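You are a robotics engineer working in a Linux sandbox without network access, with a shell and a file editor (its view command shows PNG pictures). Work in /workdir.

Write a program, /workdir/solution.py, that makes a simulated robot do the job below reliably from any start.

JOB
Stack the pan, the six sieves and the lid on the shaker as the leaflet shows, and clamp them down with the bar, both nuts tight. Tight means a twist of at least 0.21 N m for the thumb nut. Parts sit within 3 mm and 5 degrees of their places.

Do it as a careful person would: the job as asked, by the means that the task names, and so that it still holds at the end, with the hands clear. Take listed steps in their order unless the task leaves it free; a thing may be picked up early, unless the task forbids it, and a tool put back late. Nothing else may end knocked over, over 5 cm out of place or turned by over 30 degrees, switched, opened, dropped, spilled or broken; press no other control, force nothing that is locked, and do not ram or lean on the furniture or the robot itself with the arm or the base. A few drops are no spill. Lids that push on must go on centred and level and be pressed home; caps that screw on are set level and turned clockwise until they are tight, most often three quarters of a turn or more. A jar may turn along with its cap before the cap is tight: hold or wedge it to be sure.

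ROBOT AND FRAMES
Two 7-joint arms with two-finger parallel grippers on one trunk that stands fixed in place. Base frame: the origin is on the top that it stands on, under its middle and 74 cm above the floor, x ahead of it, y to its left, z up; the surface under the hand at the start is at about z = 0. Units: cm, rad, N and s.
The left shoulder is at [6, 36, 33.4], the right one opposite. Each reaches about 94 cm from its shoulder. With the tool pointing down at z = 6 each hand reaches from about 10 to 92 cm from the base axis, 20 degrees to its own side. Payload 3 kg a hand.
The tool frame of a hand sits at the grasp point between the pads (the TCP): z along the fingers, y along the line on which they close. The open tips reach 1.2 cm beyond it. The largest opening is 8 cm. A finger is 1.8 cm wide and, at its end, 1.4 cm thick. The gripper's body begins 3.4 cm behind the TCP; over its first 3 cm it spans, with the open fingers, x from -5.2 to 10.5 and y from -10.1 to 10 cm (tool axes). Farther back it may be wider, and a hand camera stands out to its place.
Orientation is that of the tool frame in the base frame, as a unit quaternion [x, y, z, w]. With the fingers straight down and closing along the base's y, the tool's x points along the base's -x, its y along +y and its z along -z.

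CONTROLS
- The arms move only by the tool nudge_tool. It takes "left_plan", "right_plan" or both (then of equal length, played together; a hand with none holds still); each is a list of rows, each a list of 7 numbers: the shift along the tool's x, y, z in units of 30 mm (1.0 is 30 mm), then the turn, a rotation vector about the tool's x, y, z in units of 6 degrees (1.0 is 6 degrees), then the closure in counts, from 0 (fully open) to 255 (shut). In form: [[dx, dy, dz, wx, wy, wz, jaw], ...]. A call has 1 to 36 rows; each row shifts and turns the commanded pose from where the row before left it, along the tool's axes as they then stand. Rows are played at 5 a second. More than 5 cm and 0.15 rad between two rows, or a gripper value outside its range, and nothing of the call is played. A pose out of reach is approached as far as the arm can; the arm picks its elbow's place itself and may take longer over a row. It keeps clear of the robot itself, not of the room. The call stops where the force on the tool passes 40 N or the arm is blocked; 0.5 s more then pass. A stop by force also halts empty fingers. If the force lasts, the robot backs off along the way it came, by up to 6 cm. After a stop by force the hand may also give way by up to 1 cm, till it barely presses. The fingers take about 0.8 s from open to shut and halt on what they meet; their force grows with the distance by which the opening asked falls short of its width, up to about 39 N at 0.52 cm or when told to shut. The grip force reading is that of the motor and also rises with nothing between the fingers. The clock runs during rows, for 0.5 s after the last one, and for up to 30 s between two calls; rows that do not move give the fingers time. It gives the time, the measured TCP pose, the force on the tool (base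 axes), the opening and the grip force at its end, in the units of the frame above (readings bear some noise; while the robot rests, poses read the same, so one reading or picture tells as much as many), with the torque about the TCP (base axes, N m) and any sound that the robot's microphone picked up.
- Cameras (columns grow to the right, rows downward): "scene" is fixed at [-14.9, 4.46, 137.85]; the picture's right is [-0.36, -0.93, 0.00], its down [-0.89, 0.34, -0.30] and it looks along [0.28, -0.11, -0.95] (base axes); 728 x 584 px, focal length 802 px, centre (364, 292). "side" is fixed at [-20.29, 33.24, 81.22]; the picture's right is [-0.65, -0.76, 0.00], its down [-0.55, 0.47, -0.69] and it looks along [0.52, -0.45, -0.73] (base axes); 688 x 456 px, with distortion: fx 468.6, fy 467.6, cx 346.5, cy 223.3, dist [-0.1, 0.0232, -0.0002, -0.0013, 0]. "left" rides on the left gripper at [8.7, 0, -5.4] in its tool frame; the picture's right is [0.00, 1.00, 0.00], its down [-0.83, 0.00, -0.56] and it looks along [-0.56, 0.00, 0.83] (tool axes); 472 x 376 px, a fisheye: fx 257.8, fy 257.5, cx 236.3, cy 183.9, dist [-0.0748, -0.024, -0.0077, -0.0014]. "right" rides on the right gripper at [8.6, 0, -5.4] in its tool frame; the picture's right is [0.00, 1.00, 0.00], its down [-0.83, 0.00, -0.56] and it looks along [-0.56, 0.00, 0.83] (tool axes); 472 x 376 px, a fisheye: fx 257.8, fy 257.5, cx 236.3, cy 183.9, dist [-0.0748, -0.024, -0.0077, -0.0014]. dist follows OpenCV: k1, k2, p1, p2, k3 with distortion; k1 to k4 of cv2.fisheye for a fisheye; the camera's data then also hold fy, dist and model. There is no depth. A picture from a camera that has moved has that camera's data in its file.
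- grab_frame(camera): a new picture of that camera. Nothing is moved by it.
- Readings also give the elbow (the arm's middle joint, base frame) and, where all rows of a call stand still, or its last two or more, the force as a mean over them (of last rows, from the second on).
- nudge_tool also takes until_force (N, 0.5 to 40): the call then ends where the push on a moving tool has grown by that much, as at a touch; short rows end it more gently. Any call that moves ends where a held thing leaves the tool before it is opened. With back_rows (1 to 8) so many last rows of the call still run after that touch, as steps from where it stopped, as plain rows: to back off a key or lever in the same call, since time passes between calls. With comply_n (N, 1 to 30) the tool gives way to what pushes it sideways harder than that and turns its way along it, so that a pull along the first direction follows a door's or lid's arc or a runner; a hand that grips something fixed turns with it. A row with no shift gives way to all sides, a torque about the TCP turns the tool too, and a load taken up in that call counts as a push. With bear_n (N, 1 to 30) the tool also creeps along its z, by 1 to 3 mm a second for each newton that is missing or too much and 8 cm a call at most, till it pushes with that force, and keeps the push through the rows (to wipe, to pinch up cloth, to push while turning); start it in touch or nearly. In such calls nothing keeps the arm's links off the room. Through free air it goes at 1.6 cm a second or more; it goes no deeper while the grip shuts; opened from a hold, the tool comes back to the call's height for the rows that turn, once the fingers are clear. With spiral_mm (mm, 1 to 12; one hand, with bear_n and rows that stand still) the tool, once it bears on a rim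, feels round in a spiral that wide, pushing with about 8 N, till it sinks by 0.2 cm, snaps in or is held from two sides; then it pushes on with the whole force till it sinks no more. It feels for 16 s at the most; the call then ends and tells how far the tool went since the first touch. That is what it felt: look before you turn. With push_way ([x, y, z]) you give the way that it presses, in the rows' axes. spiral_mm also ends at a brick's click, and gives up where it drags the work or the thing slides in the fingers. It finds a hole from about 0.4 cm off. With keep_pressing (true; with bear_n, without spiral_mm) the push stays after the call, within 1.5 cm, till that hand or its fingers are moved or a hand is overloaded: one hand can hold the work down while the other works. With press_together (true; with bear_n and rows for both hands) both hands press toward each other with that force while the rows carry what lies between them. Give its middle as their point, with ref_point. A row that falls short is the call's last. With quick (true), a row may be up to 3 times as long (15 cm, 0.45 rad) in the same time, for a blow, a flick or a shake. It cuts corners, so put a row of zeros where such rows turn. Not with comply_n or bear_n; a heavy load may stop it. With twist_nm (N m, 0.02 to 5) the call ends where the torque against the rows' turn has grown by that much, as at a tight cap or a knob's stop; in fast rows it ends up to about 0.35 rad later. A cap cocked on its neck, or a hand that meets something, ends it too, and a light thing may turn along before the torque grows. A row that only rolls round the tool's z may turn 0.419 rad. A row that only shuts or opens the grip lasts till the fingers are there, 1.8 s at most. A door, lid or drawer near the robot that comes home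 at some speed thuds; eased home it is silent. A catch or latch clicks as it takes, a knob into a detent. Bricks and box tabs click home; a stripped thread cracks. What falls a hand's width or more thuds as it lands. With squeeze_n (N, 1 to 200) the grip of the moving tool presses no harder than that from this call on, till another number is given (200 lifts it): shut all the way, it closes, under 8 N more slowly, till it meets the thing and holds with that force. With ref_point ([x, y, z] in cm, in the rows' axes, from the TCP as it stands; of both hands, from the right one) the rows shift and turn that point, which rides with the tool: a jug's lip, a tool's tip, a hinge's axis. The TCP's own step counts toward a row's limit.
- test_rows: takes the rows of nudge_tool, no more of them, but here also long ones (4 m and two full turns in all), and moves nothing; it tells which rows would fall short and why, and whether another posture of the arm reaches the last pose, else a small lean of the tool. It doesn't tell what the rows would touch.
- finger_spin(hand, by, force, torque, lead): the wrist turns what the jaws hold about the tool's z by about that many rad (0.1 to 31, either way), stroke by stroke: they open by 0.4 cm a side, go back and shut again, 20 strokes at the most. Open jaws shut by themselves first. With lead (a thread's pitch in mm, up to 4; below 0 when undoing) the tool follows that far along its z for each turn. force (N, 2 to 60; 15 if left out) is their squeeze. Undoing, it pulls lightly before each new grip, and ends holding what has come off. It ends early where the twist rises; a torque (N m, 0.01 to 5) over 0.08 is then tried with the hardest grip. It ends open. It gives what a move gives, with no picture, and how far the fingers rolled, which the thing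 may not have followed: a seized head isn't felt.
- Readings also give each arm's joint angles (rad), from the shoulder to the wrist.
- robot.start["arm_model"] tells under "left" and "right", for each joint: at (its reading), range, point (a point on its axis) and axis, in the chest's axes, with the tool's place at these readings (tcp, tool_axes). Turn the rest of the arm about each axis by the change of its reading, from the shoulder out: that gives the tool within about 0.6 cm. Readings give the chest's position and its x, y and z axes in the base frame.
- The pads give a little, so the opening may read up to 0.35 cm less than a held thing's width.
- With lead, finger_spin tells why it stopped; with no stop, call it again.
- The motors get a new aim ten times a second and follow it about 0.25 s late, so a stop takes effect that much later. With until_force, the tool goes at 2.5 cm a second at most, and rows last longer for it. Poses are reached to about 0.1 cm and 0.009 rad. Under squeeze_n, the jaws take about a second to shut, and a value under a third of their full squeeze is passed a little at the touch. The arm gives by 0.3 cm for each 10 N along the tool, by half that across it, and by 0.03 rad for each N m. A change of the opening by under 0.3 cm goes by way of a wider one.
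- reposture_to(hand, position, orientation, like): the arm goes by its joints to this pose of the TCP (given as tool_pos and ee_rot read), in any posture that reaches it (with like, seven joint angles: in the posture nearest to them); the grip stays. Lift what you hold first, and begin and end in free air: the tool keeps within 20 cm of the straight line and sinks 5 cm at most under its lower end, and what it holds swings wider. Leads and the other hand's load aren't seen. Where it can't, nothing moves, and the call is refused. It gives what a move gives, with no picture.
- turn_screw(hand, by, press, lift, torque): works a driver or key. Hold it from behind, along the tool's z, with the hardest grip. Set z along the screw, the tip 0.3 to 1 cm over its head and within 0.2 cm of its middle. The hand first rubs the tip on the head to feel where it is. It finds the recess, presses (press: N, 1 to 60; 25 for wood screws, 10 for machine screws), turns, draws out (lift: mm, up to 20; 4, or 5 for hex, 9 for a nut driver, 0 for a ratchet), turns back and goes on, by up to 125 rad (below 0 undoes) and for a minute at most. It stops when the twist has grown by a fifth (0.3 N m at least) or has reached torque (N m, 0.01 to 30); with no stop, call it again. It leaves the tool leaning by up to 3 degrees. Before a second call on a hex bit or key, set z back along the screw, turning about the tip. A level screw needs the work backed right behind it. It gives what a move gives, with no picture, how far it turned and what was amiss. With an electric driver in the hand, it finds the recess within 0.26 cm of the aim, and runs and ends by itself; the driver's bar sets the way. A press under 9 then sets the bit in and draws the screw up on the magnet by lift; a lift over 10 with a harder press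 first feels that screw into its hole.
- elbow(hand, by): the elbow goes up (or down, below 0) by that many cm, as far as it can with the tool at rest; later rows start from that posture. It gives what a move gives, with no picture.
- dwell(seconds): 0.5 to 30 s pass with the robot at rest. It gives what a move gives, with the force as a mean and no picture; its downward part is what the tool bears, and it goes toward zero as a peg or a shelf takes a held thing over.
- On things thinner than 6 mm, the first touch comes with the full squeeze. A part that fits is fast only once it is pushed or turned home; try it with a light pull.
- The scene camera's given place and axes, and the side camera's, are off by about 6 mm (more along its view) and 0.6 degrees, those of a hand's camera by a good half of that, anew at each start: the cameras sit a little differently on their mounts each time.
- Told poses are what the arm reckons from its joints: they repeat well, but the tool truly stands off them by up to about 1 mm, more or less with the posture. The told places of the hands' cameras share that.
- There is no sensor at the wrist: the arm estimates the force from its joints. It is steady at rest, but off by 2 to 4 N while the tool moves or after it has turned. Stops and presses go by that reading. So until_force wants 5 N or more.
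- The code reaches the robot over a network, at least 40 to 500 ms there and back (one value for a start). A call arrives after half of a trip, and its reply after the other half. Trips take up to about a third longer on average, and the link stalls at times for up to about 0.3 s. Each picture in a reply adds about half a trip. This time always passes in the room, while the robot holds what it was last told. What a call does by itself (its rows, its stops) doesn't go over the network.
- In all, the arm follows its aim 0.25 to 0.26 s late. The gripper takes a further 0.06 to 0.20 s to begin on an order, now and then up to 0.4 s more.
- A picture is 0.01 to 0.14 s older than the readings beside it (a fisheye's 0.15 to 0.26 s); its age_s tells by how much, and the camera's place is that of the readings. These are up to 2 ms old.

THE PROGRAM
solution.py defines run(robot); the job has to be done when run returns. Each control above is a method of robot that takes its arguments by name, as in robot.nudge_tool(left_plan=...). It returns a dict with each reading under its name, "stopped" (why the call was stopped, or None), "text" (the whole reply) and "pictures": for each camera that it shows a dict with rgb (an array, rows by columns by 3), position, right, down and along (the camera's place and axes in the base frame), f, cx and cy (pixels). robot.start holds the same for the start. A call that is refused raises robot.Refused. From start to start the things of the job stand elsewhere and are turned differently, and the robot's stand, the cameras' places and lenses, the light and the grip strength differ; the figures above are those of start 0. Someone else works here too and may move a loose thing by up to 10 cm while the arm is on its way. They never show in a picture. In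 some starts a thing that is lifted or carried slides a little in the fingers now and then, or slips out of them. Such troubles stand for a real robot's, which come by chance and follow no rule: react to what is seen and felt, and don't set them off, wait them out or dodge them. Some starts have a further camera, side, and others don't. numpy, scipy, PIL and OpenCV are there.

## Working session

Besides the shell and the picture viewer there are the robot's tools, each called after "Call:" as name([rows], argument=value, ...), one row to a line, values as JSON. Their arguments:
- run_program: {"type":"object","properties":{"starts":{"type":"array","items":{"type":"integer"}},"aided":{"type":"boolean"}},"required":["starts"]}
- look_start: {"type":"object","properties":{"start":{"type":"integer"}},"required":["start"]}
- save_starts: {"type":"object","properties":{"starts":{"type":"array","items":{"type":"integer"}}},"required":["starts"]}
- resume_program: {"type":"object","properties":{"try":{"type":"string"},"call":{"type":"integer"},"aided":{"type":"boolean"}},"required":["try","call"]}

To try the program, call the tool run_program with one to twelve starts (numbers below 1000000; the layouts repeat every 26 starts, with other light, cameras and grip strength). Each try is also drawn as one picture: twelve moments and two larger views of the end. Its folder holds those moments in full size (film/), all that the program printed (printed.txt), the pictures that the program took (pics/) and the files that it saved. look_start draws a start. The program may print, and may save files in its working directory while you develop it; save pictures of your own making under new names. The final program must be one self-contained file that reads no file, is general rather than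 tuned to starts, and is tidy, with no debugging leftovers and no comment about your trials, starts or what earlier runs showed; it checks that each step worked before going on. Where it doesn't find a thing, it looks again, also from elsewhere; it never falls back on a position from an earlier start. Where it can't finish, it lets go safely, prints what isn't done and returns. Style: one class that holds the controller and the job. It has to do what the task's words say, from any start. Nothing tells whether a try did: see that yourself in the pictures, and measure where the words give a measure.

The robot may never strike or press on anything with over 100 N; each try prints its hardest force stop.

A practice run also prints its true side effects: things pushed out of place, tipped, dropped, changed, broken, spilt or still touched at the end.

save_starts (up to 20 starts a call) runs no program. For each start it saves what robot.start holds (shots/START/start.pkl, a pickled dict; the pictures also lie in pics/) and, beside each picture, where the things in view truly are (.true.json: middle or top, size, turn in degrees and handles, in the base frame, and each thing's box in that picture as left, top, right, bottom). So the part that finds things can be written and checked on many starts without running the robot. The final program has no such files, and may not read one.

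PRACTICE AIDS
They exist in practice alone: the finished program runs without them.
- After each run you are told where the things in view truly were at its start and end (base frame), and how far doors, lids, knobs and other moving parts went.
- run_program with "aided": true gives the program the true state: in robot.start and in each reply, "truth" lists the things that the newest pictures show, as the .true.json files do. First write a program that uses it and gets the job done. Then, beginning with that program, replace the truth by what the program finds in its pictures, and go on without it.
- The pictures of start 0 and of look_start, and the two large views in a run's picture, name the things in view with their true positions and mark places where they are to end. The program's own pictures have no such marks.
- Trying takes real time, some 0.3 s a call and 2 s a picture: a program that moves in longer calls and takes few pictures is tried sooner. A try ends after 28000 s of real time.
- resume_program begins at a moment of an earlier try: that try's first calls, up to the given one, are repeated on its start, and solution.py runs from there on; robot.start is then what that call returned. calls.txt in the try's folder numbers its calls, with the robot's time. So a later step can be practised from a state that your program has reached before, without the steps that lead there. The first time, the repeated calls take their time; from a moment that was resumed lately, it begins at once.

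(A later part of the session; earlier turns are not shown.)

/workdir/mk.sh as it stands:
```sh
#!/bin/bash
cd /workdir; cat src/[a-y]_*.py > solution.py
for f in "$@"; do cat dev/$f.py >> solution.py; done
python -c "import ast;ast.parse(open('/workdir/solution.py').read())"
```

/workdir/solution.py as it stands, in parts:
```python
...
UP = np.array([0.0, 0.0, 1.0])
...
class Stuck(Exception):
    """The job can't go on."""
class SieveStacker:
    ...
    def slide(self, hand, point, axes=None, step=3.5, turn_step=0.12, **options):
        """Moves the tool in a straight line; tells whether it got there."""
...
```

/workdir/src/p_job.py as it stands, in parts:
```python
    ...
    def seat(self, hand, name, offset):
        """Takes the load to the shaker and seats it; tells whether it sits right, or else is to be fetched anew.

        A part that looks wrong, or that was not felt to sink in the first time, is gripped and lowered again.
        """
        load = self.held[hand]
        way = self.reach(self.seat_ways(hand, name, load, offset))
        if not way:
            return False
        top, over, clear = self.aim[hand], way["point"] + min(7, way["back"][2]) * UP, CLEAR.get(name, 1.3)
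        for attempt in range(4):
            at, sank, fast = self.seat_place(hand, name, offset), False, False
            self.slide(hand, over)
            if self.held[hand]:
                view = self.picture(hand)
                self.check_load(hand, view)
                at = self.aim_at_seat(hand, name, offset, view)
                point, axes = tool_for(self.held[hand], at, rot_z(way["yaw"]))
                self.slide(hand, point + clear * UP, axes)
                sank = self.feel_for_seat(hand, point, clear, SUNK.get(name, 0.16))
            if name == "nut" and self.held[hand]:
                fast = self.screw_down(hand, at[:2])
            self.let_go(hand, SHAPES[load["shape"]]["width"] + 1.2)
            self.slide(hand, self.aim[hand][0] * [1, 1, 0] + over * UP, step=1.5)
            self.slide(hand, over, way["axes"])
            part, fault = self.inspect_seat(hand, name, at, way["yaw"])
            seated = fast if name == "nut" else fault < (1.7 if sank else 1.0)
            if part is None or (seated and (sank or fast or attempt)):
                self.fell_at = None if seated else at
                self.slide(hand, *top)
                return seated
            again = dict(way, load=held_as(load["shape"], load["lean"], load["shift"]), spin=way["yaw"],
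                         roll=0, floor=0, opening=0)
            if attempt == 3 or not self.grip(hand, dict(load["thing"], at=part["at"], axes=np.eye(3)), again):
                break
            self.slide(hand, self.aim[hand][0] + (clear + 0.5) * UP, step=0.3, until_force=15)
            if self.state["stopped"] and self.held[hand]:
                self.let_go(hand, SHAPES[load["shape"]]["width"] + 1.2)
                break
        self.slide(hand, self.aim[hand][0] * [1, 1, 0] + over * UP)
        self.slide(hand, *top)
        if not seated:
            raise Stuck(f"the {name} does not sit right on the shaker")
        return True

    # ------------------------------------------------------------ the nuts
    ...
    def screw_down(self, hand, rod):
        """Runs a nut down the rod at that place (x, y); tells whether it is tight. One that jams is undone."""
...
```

```bash
cd /workdir; python3 - <<'E'
p='src/p_job.py'; s=open(p).read()
def sub(a,b):
    global s
    assert s.count(a)==1,(s.count(a),a)
    s=s.replace(a,b)
sub('''        A part that looks wrong, or that was not felt to sink in the first time, is gripped and lowered again.
''','''        A part that slipped, looks wrong or was not felt to sink in the first time is gripped and lowered again.
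        After a slip the shut fingers may stand inside the part, so they rise before they open.
''')
sub('''            if name == "nut" and self.held[hand]:
                fast = self.screw_down(hand, at[:2])
''','''            slipped = not self.held[hand]
            if slipped:
                self.slide(hand, self.aim[hand][0] * [1, 1, 0] + over * UP, step=1.5)
            elif name == "nut":
                fast = self.screw_down(hand, at[:2])
''')
sub('''else fault < (1.7 if sank else 1.0)''','''else not slipped and fault < (1.7 if sank else 1.0)''')
sub('''        if not seated:
            raise Stuck(f"the {name} does not sit right on the shaker")
        return True
''','''        if not (seated or slipped):
            raise Stuck(f"the {name} does not sit right on the shaker")
        self.fell_at = None if seated else at
        return seated
''')
open(p,'w').write(s)
E
./mk.sh; diff clean_055.py.txt solution.py; cp solution.py clean_056.py.txt; python3 -c "import solution"; sed -n 1359,1398p solution.py
for r in 055 054 051; do for d in runs/${r}_start*; do echo $(date -u -r $d/printed.txt +%T) $(date -u -r $d/solution.py +%T) $d; done | sort; echo; done
```

```text
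1628c1628,1629
<         A part that looks wrong, or that was not felt to sink in the first time, is gripped and lowered again.
---
>         A part that slipped, looks wrong or was not felt to sink in the first time is gripped and lowered again.
>         After a slip the shut fingers may stand inside the part, so they rise before they open.
1645c1646,1649
<             if name == "nut" and self.held[hand]:
---
>             slipped = not self.held[hand]
>             if slipped:
>                 self.slide(hand, self.aim[hand][0] * [1, 1, 0] + over * UP, step=1.5)
>             elif name == "nut":
1651c1655
<             seated = fast if name == "nut" else fault < (1.7 if sank else 1.0)
---
>             seated = fast if name == "nut" else not slipped and fault < (1.7 if sank else 1.0)
1666c1670
<         if not seated:
---
>         if not (seated or slipped):
1668c1672,1673
<         return True
---
>         self.fell_at = None if seated else at
>         return seated
    def overviews(self, site):
        for hand in HANDS:
            self.park(hand)
        yield self.look("scene")
        yield self.look_at(site * [1, 1, 0], (30, 40))

    def find_fallen(self, name, site):
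        """Looks for a part that fell at a site; returns it if it doesn't stand upright on the bench."""
        shape, known = shape_of(name), [dict(thing) for thing in self.things]
        taken = [np.r_[self.shaker[:2], RING_TOP]] + [thing["at"] + 2 * UP for thing in known]
        heights, enough = ((20, 26, 32), 0.56) if shape == "bar" else ((13, 18, 26), 0.39)
        fixed = self.obstacles(loose=False) + [solid(ball[:3], rounding=ball[3]) for ball in FOOT_BALLS]
        for high in filter(None, self.overviews(site)):
            for centre in [centre for centre in spot_fallen(high, shape, site, taken) if centre[0] > -3][:4]:
                taken.append(centre)
                close = [self.look_at(centre, heights, range(yaw, yaw + 120, 30)) for yaw in (0, 120, 240)]
                close = [view for view in close if view]
                if len(close) < 2:
                    continue
                fit = fit_fallen_bar(close, centre) if shape == "bar" else fit_fallen([high, *close], shape, centre)
                if not stands(fit) and fit["match"] > enough and distance(middle_of(fit), fixed) > 0.4:
                    self.things = known
                    return dict(fit, name=name, fallen=True)
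                was, now = (any(thing["name"] in (name, None) and same_thing(thing, fit) for thing in things)
                            for things in (known, self.things))
                if now and not was:
                    return None
        return None

    def find(self, name):
        """The likeliest thing of that name; where a whole search shows none, all things are named afresh."""
        for _ in range(2):
            for _ in self.searches():
                found = [thing for thing in self.things if thing["name"] == name and thing["misses"] < 9]
                if found:
                    return max(found, key=lambda thing: min(thing["sightings"], 6) - 2 * thing["misses"])
            for thing in self.things:
                thing.update(name=None, votes={}, blur=np.inf, reads=0)
        raise Stuck(f"the {name} was not found within reach")

03:01:43 02:43:51 runs/055_start226
03:05:44 02:44:12 runs/055_start223
03:06:02 02:44:15 runs/055_start212
03:07:30 02:43:49 runs/055_start220
03:08:28 02:44:33 runs/055_start208
03:09:51 02:44:15 runs/055_start229
03:10:05 02:43:52 runs/055_start230
03:10:10 02:44:18 runs/055_start216
03:11:56 02:44:34 runs/055_start221
03:12:14 02:43:53 runs/055_start259

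02:10:33 01:49:29 runs/054_start233
02:14:05 01:49:34 runs/054_start211
02:14:52 01:49:56 runs/054_start228
02:15:30 01:49:12 runs/054_start205
02:15:41 01:49:51 runs/054_start209
02:16:59 01:49:11 runs/054_start217
02:19:21 01:49:31 runs/054_start227
02:19:56 01:49:53 runs/054_start213
02:20:34 01:49:12 runs/054_start224
02:22:29 01:49:53 runs/054_start206
02:25:56 01:49:32 runs/054_start222
02:28:36 01:49:09 runs/054_start203

00:23:31 00:01:05 runs/051_start192
00:25:06 00:01:54 runs/051_start195
00:25:33 00:01:06 runs/051_start194
00:26:08 00:01:05 runs/051_start186
00:27:08 00:02:01 runs/051_start190
00:28:55 00:01:30 runs/051_start184
00:29:21 00:01:33 runs/051_start182
00:30:38 00:01:32 runs/051_start188
00:30:52 00:01:06 runs/051_start207
00:31:20 00:01:33 runs/051_start204
00:31:21 00:01:59 runs/051_start197
00:31:37 00:02:02 runs/051_start200
```

Call:
run_program(starts=[226,210,214,215,218,219,225,231,232,234,235])

```text
start 226: the program ran to its end; ended at 1165 s after 468 calls; force stops 0; side effects: none; picture: runs/056_start226/film.png
truly, at the start (base frame, cm): catch pan middle [21.3, -1.7, 1.4], turned -115.0 degrees; purple sieve middle [29.3, 35.8, 1.3], turned -97.0 degrees; blue sieve middle [16.4, 19.5, 1.3], turned -149.0 degrees; green sieve middle [20.6, -11.4, 1.3], turned 75.0 degrees; yellow sieve middle [50.8, 49.4, 1.3], turned -85.0 degrees; orange sieve middle [27.3, 50.5, 1.3], turned 129.0 degrees; red sieve middle [35.0, 1.7, 1.3], turned 34.0 degrees; sieve lid middle [37.9, -10.1, 1.6], turned -44.0 degrees; clamp bar middle [43.5, 15.9, 0.6], turned -77.0 degrees; thumb nut middle [48.6, -17.6, 0.9], turned 62.0 degrees; thumb nut middle [25.1, -21.8, 0.9], turned -19.0 degrees; leaflet middle [61.2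, 16.2, 13.3], turned -86.0 degrees; bar rest middle [43.0, 40.0, 0.7], turned -90.0 degrees
truly, at the end (base frame, cm): catch pan middle [30.9, 16.5, 6.8], turned -162.0 degrees; purple sieve middle [31.0, 16.4, 8.9], turned -131.0 degrees; blue sieve middle [31.0, 16.4, 10.9], turned -158.0 degrees; green sieve middle [31.1, 16.3, 12.9], turned 85.0 degrees; yellow sieve middle [31.0, 16.4, 14.9], turned -106.0 degrees; orange sieve middle [30.9, 16.4, 16.9], turned 20.0 degrees; red sieve middle [30.8, 16.4, 18.9], turned 16.0 degrees; sieve lid middle [30.9, 16.4, 21.2], turned -5.0 degrees; clamp bar middle [30.9, 16.4, 21.5], turned -90.0 degrees; thumb nut middle [31.0, 10.3, 23.0], turned 74.0 degrees; thumb nut middle [31.0, 22.7, 23.0], turned 113.0 degrees
The sieve slipped out of the right hand.
The sieve slipped out of the right hand.
The nut slipped out of the right hand.
The stack is built and clamped.

start 210: the program ran to its end; ended at 990 s after 379 calls; force stops 0; side effects: none; picture: runs/056_start210/film.png
truly, at the start (base frame, cm): catch pan middle [22.0, -40.7, 1.4], turned -21.0 degrees; purple sieve middle [16.2, 4.9, 1.3], turned 74.0 degrees; blue sieve middle [20.9, 22.2, 1.3], turned -38.0 degrees; green sieve middle [27.7, -28.6, 1.3], turned 179.0 degrees; yellow sieve middle [34.9, 32.9, 1.3], turned -171.0 degrees; orange sieve middle [31.8, 14.8, 1.3], turned 87.0 degrees; red sieve middle [13.7, -6.8, 1.3], turned 106.0 degrees; sieve lid middle [18.5, -23.8, 1.6], turned -110.0 degrees; clamp bar middle [41.7, 3.3, 0.6], turned -174.0 degrees; thumb nut middle [47.7, -17.3, 0.9], turned 112.0 degrees; thumb nut middle [33.4, -47.3, 0.9], turned 120.0 degrees; leaflet middle [61.9, -6.5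, 13.3], turned -90.0 degrees; bar rest middle [43.0, 15.0, 0.7], turned -90.0 degrees; iron powder tin middle [65.0, -53.5, 4.5], turned -96.0 degrees; bronze powder tin middle [66.0, -64.0, 4.5], turned -81.0 degrees
truly, at the end (base frame, cm): catch pan middle [31.0, -8.6, 6.8], turned 120.0 degrees; purple sieve middle [31.0, -8.6, 8.9], turned 5.0 degrees; blue sieve middle [31.0, -8.7, 10.9], turned -104.0 degrees; green sieve middle [31.1, -8.7, 12.9], turned -175.0 degrees; yellow sieve middle [31.1, -8.8, 14.9], turned -177.0 degrees; orange sieve middle [31.0, -8.8, 16.9], turned 111.0 degrees; red sieve middle [31.0, -8.7, 18.9], turned 160.0 degrees; sieve lid middle [31.0, -8.7, 21.2], turned -71.0 degrees; clamp bar middle [31.0, -8.6, 21.5], turned 90.0 degrees; thumb nut middle [31.0, -14.7, 23.0], turned -22.0 degrees; thumb nut middle [31.0, -2.3, 23.0], turned -137.0 degrees
The stack is built and clamped.

start 214: the program ran to its end; ended at 1004 s after 409 calls; force stops 0; side effects: none; picture: runs/056_start214/film.png
truly, at the start (base frame, cm): catch pan middle [30.1, -43.3, 1.4], turned -55.0 degrees; purple sieve middle [12.0, 21.1, 1.3], turned -91.0 degrees; blue sieve middle [20.6, 10.7, 1.3], turned -55.0 degrees; green sieve middle [20.3, -20.1, 1.3], turned -9.0 degrees; yellow sieve middle [46.1, 4.1, 1.3], turned -160.0 degrees; orange sieve middle [32.8, 12.7, 1.3], turned 51.0 degrees; red sieve middle [38.0, -23.2, 1.3], turned -70.0 degrees; sieve lid middle [48.9, -37.2, 1.6], turned 28.0 degrees; clamp bar middle [38.9, 29.9, 1.6], turned -25.0 degrees; thumb nut middle [17.0, -2.0, 0.9], turned 25.0 degrees; thumb nut middle [28.0, -27.0, 0.9], turned 144.0 degrees; leaflet middle [61.9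, -3.5, 13.3], turned -90.0 degrees; iron powder tin middle [65.0, -48.5, 4.5], turned -96.0 degrees
truly, at the end (base frame, cm): catch pan middle [30.9, -3.5, 6.8], turned 73.0 degrees; purple sieve middle [30.9, -3.6, 8.9], turned -122.0 degrees; blue sieve middle [30.9, -3.6, 10.9], turned -94.0 degrees; green sieve middle [31.0, -3.6, 12.9], turned 30.0 degrees; yellow sieve middle [31.0, -3.6, 14.9], turned 176.0 degrees; orange sieve middle [31.1, -3.6, 16.9], turned 71.0 degrees; red sieve middle [31.1, -3.5, 18.9], turned -70.0 degrees; sieve lid middle [31.0, -3.5, 21.2], turned 66.0 degrees; clamp bar middle [30.9, -3.5, 21.5], turned 90.0 degrees; thumb nut middle [31.0, -9.7, 23.0], turned 93.0 degrees; thumb nut middle [31.0, 2.7, 23.0], turned 150.0 degrees
The sieve slipped out of the left hand.
The stack is built and clamped.

start 215: the program ran to its end; ended at 1069 s after 406 calls; force stops 0; side effects: none; picture: runs/056_start215/film.png
truly, at the start (base frame, cm): catch pan middle [17.3, -26.7, 1.4], turned -8.0 degrees; purple sieve middle [3.9, 16.9, 1.3], turned 28.0 degrees; blue sieve middle [45.6, 20.6, 1.3], turned 163.0 degrees; green sieve middle [15.4, 0.7, 1.3], turned 30.0 degrees; yellow sieve middle [29.3, 23.6, 1.3], turned 23.0 degrees; orange sieve middle [17.2, 12.5, 1.3], turned 7.0 degrees; red sieve middle [23.3, -10.7, 1.3], turned 53.0 degrees; sieve lid middle [49.9, -21.1, 1.6], turned 88.0 degrees; clamp bar middle [45.5, 36.0, 1.8], turned 81.0 degrees; thumb nut middle [36.4, -8.7, 0.9], turned 19.0 degrees; thumb nut middle [39.8, -16.6, 0.9], turned 70.0 degrees; leaflet middle [61.9, 6.5, 13.3], turned -90.0 degrees; bar rest middle [43.0, 30.7, 0.7], turned -91.0 degrees; iron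 powder tin middle [65.0, -38.5, 4.5], turned -96.0 degrees
truly, at the end (base frame, cm): catch pan middle [31.0, 6.6, 6.8], turned 92.0 degrees; purple sieve middle [30.9, 6.5, 8.9], turned 97.0 degrees; blue sieve middle [30.9, 6.5, 10.9], turned -113.0 degrees; green sieve middle [30.9, 6.5, 12.9], turned 6.0 degrees; yellow sieve middle [30.9, 6.4, 14.9], turned 74.0 degrees; orange sieve middle [30.8, 6.4, 16.9], turned -2.0 degrees; red sieve middle [30.9, 6.4, 18.9], turned 2.0 degrees; sieve lid middle [30.9, 6.5, 21.2], turned 129.0 degrees; clamp bar middle [31.0, 6.5, 21.5], turned -90.0 degrees; thumb nut middle [31.0, 0.3, 23.0], turned -27.0 degrees; thumb nut middle [31.0, 12.7, 23.0], turned 77.0 degrees
The stack is built and clamped.

start 218: the program ran to its end; ended at 1075 s after 387 calls; force stops 0; side effects: none; picture: runs/056_start218/film.png
truly, at the start (base frame, cm): catch pan middle [38.6, -9.8, 1.4], turned 7.0 degrees; purple sieve middle [44.2, 1.1, 1.3], turned 41.0 degrees; blue sieve middle [22.3, 20.1, 1.3], turned 121.0 degrees; green sieve middle [45.6, 16.9, 1.3], turned 147.0 degrees; yellow sieve middle [5.7, 19.6, 1.3], turned 32.0 degrees; orange sieve middle [38.4, 45.9, 1.3], turned -28.0 degrees; red sieve middle [36.7, -30.4, 1.3], turned -25.0 degrees; sieve lid middle [14.2, -0.7, 1.6], turned 136.0 degrees; clamp bar middle [52.6, 39.0, 0.6], turned 67.0 degrees; thumb nut middle [8.8, -10.9, 0.9], turned 89.0 degrees; thumb nut middle [49.3, -18.0, 0.9], turned 12.0 degrees; bar rest middle [43.0, 30.0, 0.7], turned -90.0 degrees; leaflet middle [61.9, 6.5, 13.3], turned -90.0 degrees; iron powder tin middle [65.0, -38.5, 4.5], turned -96.0 degrees
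truly, at the end (base frame, cm): catch pan middle [31.0, 6.4, 6.8], turned 58.0 degrees; purple sieve middle [31.1, 6.4, 8.9], turned 17.0 degrees; blue sieve middle [31.0, 6.4, 10.9], turned 82.0 degrees; green sieve middle [31.1, 6.3, 12.9], turned 169.0 degrees; yellow sieve middle [31.1, 6.4, 14.9], turned 63.0 degrees; orange sieve middle [31.1, 6.5, 16.9], turned -37.0 degrees; red sieve middle [31.1, 6.5, 18.9], turned 11.0 degrees; sieve lid middle [31.1, 6.4, 21.1], turned 161.0 degrees; clamp bar middle [31.1, 6.4, 21.5], turned 90.0 degrees; thumb nut middle [31.0, 0.3, 23.0], turned 34.0 degrees; thumb nut middle [31.0, 12.7, 23.0], turned 50.0 degrees
The stack is built and clamped.

start 219: the program ran to its end; ended at 1259 s after 406 calls; force stops 0; side effects: none; picture: runs/056_start219/film.png
truly, at the start (base frame, cm): catch pan middle [28.3, -18.4, 1.4], turned -5.0 degrees; purple sieve middle [29.6, 24.6, 1.3], turned -148.0 degrees; blue sieve middle [19.4, 23.7, 1.3], turned 35.0 degrees; green sieve middle [45.4, -12.4, 1.3], turned -116.0 degrees; yellow sieve middle [45.1, 4.6, 1.3], turned -69.0 degrees; orange sieve middle [15.1, -15.9, 1.3], turned 110.0 degrees; red sieve middle [17.8, -7.5, 1.3], turned -178.0 degrees; sieve lid middle [45.5, -23.3, 1.6], turned 139.0 degrees; clamp bar middle [31.1, 11.9, 0.6], turned 163.0 degrees; thumb nut middle [34.6, -26.4, 0.9], turned 24.0 degrees; thumb nut middle [6.5, -17.7, 0.9], turned -164.0 degrees; leaflet middle [62.2, -4.7, 13.3], turned -90.0 degrees; iron powder tin middle [65.0, -48.5, 4.5], turned -96.0 degrees
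truly, at the end (base frame, cm): catch pan middle [31.0, -3.5, 6.8], turned 1.0 degrees; purple sieve middle [31.1, -3.5, 8.9], turned -135.0 degrees; blue sieve middle [31.1, -3.6, 10.9], turned 41.0 degrees; green sieve middle [31.1, -3.6, 12.9], turned 24.0 degrees; yellow sieve middle [31.1, -3.5, 14.9], turned -111.0 degrees; orange sieve middle [31.1, -3.5, 16.9], turned 175.0 degrees; red sieve middle [31.1, -3.4, 18.9], turned 56.0 degrees; sieve lid middle [31.1, -3.5, 21.1], turned 99.0 degrees; clamp bar middle [31.0, -3.6, 21.5], turned 89.0 degrees; thumb nut middle [31.0, 2.7, 23.0], turned -9.0 degrees; thumb nut middle [31.0, -9.7, 23.0], turned -80.0 degrees
The nut slipped out of the left hand.
The stack is built and clamped.

start 225: the program ran to its end; ended at 1202 s after 448 calls; force stops 0; side effects: none; picture: runs/056_start225/film.png
truly, at the start (base frame, cm): catch pan middle [36.9, -33.2, 1.4], turned 106.0 degrees; purple sieve middle [34.9, 12.5, 1.3], turned 34.0 degrees; blue sieve middle [16.9, 24.2, 1.3], turned 37.0 degrees; green sieve middle [17.3, -23.1, 1.3], turned 15.0 degrees; yellow sieve middle [35.5, 32.8, 1.3], turned -126.0 degrees; orange sieve middle [14.0, 9.2, 1.3], turned -7.0 degrees; red sieve middle [44.2, -11.6, 1.3], turned -98.0 degrees; sieve lid middle [15.5, -6.9, 1.6], turned -111.0 degrees; clamp bar middle [51.9, 27.2, 0.6], turned 7.0 degrees; thumb nut middle [33.4, -14.2, 0.9], turned -112.0 degrees; thumb nut middle [50.1, -30.8, 0.9], turned -120.0 degrees; leaflet middle [59.2, -4.6, 13.3], turned -91.0 degrees; iron powder tin middle [65.0, -48.5, 4.5], turned -96.0 degrees
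truly, at the end (base frame, cm): catch pan middle [31.0, -3.4, 6.8], turned 145.0 degrees; purple sieve middle [31.0, -3.4, 8.9], turned 27.0 degrees; blue sieve middle [30.9, -3.4, 10.9], turned 106.0 degrees; green sieve middle [30.9, -3.4, 12.9], turned 53.0 degrees; yellow sieve middle [30.9, -3.4, 14.9], turned -117.0 degrees; orange sieve middle [30.9, -3.3, 16.9], turned -43.0 degrees; red sieve middle [30.9, -3.4, 18.9], turned -29.0 degrees; sieve lid middle [30.9, -3.4, 21.2], turned -27.0 degrees; clamp bar middle [31.0, -3.4, 21.5], turned -90.0 degrees; thumb nut middle [31.0, -9.7, 23.0], turned -23.0 degrees; thumb nut middle [31.0, 2.7, 23.0], turned -173.0 degrees
The sieve slipped out of the right hand.
The stack is built and clamped.

start 231: the program ran to its end; ended at 1199 s after 499 calls; force stops 0; side effects: none; picture: runs/056_start231/film.png
truly, at the start (base frame, cm): catch pan middle [17.3, -8.1, 1.4], turned -43.0 degrees; purple sieve middle [15.0, 5.7, 1.3], turned -48.0 degrees; blue sieve middle [44.6, 4.0, 1.3], turned -18.0 degrees; green sieve middle [39.8, -21.5, 1.3], turned 84.0 degrees; yellow sieve middle [34.4, 25.9, 1.3], turned 86.0 degrees; orange sieve middle [31.7, 16.2, 1.3], turned -30.0 degrees; red sieve middle [20.7, -18.7, 1.3], turned 161.0 degrees; sieve lid middle [36.6, -30.9, 1.6], turned 78.0 degrees; clamp bar middle [43.5, 17.4, 2.0], turned -94.0 degrees; thumb nut middle [22.0, -40.1, 0.9], turned 41.0 degrees; thumb nut middle [42.7, -13.3, 0.9], turned 143.0 degrees; leaflet middle [61.8, -10.9, 13.3], turned -90.0 degrees; iron powder tin middle [65.0, -48.5, 4.5], turned -96.0 degrees; bar rest middle [43.5, 17.4, 0.7], turned -94.0 degrees
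truly, at the end (base frame, cm): catch pan middle [31.1, -3.5, 6.8], turned -168.0 degrees; purple sieve middle [31.1, -3.5, 8.9], turned -117.0 degrees; blue sieve middle [31.1, -3.4, 10.9], turned -9.0 degrees; green sieve middle [31.1, -3.4, 12.9], turned 11.0 degrees; yellow sieve middle [31.1, -3.4, 14.9], turned -99.0 degrees; orange sieve middle [31.1, -3.4, 16.9], turned 130.0 degrees; red sieve middle [31.0, -3.5, 18.9], turned -160.0 degrees; sieve lid middle [31.0, -3.5, 21.2], turned 87.0 degrees; clamp bar middle [31.0, -3.4, 21.5], turned -90.0 degrees; thumb nut middle [31.0, -9.7, 23.0], turned -37.0 degrees; thumb nut middle [31.0, 2.7, 23.0], turned -40.0 degrees
The stack is built and clamped.

start 232: the program ran to its end; ended at 1028 s after 393 calls; force stops 0; side effects: none; picture: runs/056_start232/film.png
truly, at the start (base frame, cm): catch pan middle [10.2, -14.3, 1.4], turned -52.0 degrees; purple sieve middle [22.4, 13.5, 1.3], turned -148.0 degrees; blue sieve middle [35.3, 28.2, 1.3], turned -81.0 degrees; green sieve middle [22.5, -28.4, 1.3], turned 80.0 degrees; yellow sieve middle [45.2, -1.5, 1.3], turned 57.0 degrees; orange sieve middle [17.9, -0.6, 1.3], turned -127.0 degrees; red sieve middle [43.7, -37.0, 1.3], turned 20.0 degrees; sieve lid middle [20.1, -14.8, 1.6], turned -8.0 degrees; clamp bar middle [45.3, 15.5, 2.0], turned -82.0 degrees; thumb nut middle [35.1, -32.2, 0.9], turned 47.0 degrees; thumb nut middle [45.2, -11.2, 0.9], turned -48.0 degrees; leaflet middle [60.7, -14.3, 13.3], turned -90.0 degrees; iron powder tin middle [65.0, -53.5, 4.5], turned -96.0 degrees
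truly, at the end (base frame, cm): catch pan middle [31.0, -8.4, 6.8], turned 105.0 degrees; purple sieve middle [31.0, -8.5, 8.9], turned -169.0 degrees; blue sieve middle [30.9, -8.5, 10.9], turned -132.0 degrees; green sieve middle [30.9, -8.6, 12.9], turned 134.0 degrees; yellow sieve middle [30.9, -8.6, 14.9], turned 33.0 degrees; orange sieve middle [30.9, -8.5, 16.9], turned -136.0 degrees; red sieve middle [30.9, -8.5, 18.9], turned 73.0 degrees; sieve lid middle [30.9, -8.5, 21.1], turned -83.0 degrees; clamp bar middle [30.9, -8.6, 21.5], turned -90.0 degrees; thumb nut middle [31.0, -2.3, 23.0], turned 10.0 degrees; thumb nut middle [31.0, -14.7, 23.0], turned 12.0 degrees
The stack is built and clamped.

start 234: the program ran to its end; ended at 1101 s after 433 calls; force stops 0; side effects: none; picture: runs/056_start234/film.png
truly, at the start (base frame, cm): catch pan middle [32.6, -46.8, 1.4], turned -172.0 degrees; purple sieve middle [17.5, -12.7, 1.3], turned -68.0 degrees; blue sieve middle [20.3, 15.0, 1.3], turned -123.0 degrees; green sieve middle [21.5, -46.0, 1.3], turned -158.0 degrees; yellow sieve middle [45.4, -12.8, 1.3], turned 29.0 degrees; orange sieve middle [32.2, 19.5, 1.3], turned -123.0 degrees; red sieve middle [27.7, -27.1, 1.3], turned -140.0 degrees; sieve lid middle [45.6, -23.9, 1.6], turned 29.0 degrees; clamp bar middle [39.6, 6.9, 0.6], turned -14.0 degrees; thumb nut middle [17.4, -30.1, 0.9], turned 142.0 degrees; thumb nut middle [57.3, -34.3, 0.9], turned 40.0 degrees; leaflet middle [61.9, -7.8, 13.3], turned -91.0 degrees; iron powder tin middle [65.0, -53.5, 4.5], turned -96.0 degrees; bar rest middle [43.0, 15.0, 0.7], turned -90.0 degrees
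truly, at the end (base frame, cm): catch pan middle [31.0, -8.4, 6.8], turned -17.0 degrees; purple sieve middle [31.1, -8.5, 8.9], turned -122.0 degrees; blue sieve middle [31.1, -8.5, 10.9], turned -162.0 degrees; green sieve middle [31.1, -8.5, 12.9], turned 10.0 degrees; yellow sieve middle [31.1, -8.5, 14.9], turned -142.0 degrees; orange sieve middle [31.1, -8.5, 16.9], turned -115.0 degrees; red sieve middle [31.1, -8.5, 18.9], turned -161.0 degrees; sieve lid middle [31.0, -8.5, 21.2], turned 68.0 degrees; clamp bar middle [31.0, -8.4, 21.6], turned 90.0 degrees; thumb nut middle [31.0, -2.3, 23.0], turned 44.0 degrees; thumb nut middle [31.0, -14.7, 23.0], turned 169.0 degrees
The stack is built and clamped.

start 235: the program ran to its end; ended at 1115 s after 419 calls; force stops 0; side effects: none; picture: runs/056_start235/film.png
truly, at the start (base frame, cm): catch pan middle [51.0, -36.3, 1.4], turned 79.0 degrees; purple sieve middle [45.9, 12.0, 1.3], turned 39.0 degrees; blue sieve middle [13.6, 19.3, 1.3], turned 89.0 degrees; green sieve middle [29.0, -23.2, 1.3], turned -138.0 degrees; yellow sieve middle [27.1, 20.6, 1.3], turned 132.0 degrees; orange sieve middle [43.1, 41.9, 1.3], turned -170.0 degrees; red sieve middle [39.4, -15.3, 1.3], turned 179.0 degrees; sieve lid middle [44.6, 1.4, 1.6], turned -88.0 degrees; clamp bar middle [12.7, 4.2, 0.6], turned -70.0 degrees; thumb nut middle [29.4, -15.2, 0.9], turned -119.0 degrees; thumb nut middle [46.7, -24.3, 0.9], turned -78.0 degrees; leaflet middle [61.9, 1.5, 13.3], turned -90.0 degrees; iron powder tin middle [65.0, -43.5, 4.5], turned -96.0 degrees; bronze powder tin middle [66.0, -54.0, 4.5], turned -81.0 degrees; bar rest middle [43.0, 25.0, 0.7], turned -90.0 degrees
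truly, at the end (base frame, cm): catch pan middle [31.0, 1.5, 6.8], turned -160.0 degrees; purple sieve middle [31.0, 1.5, 8.9], turned 123.0 degrees; blue sieve middle [31.0, 1.5, 10.9], turned -172.0 degrees; green sieve middle [31.0, 1.6, 12.9], turned -159.0 degrees; yellow sieve middle [31.0, 1.6, 14.9], turned 141.0 degrees; orange sieve middle [30.9, 1.6, 16.9], turned 92.0 degrees; red sieve middle [31.0, 1.6, 18.9], turned 158.0 degrees; sieve lid middle [30.9, 1.5, 21.2], turned -128.0 degrees; clamp bar middle [30.9, 1.6, 21.5], turned -90.0 degrees; thumb nut middle [31.0, -4.7, 23.0], turned -170.0 degrees; thumb nut middle [31.0, 7.7, 23.0], turned -48.0 degrees
The stack is built and clamped.
```

```bash
cd /workdir; cmp solution.py runs/056_start235/solution.py && echo "final file = tested file"; grep -n "open(\|truth\|pickle\|imwrite\|\.save(" solution.py; grep -c "^class " solution.py; grep -n "print(" solution.py; grep -n "^TIGHT\|^TWISTS\|TIGHT,\|TWISTS" solution.py
```

```text
final file = tested file
2
1036:            print(f"The {self.held[hand]['shape']} slipped out of the {hand} hand.")
1744:            print("The stack is built and clamped.")
1746:            print(f"Stopped: {trouble}. Not done: {', '.join(name for name, _ in STEPS[len(self.placed):])}.")
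252:STROKE, TWISTS, TIGHT = 0.7, (0.5, 0.5, 0.45, 0.4, 0.35, 0.3, 0.25), 0.21
1717:        for twist in TWISTS:
```

View /workdir/runs/056_start226/film.png

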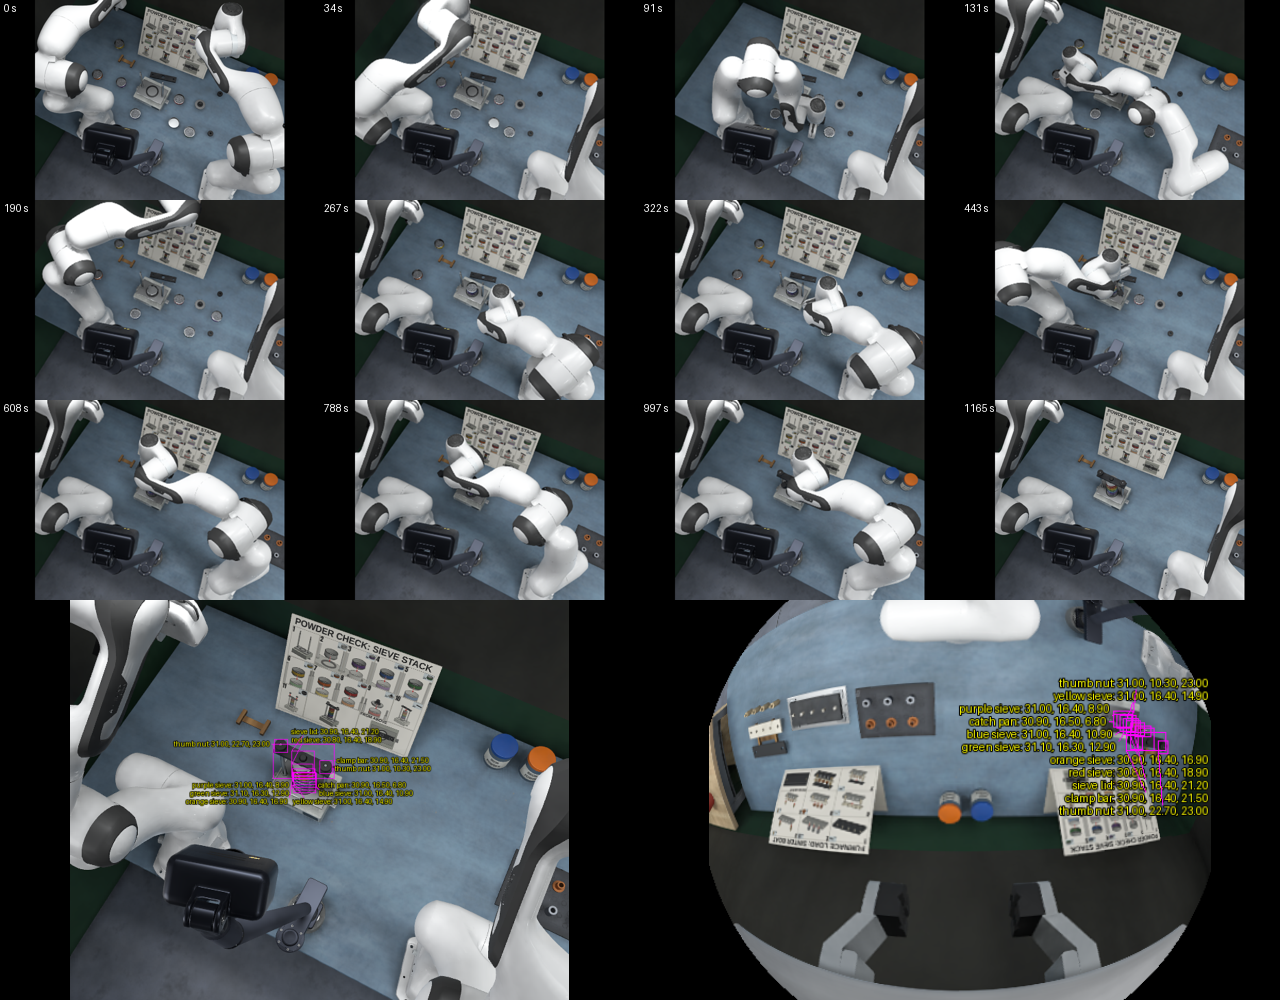

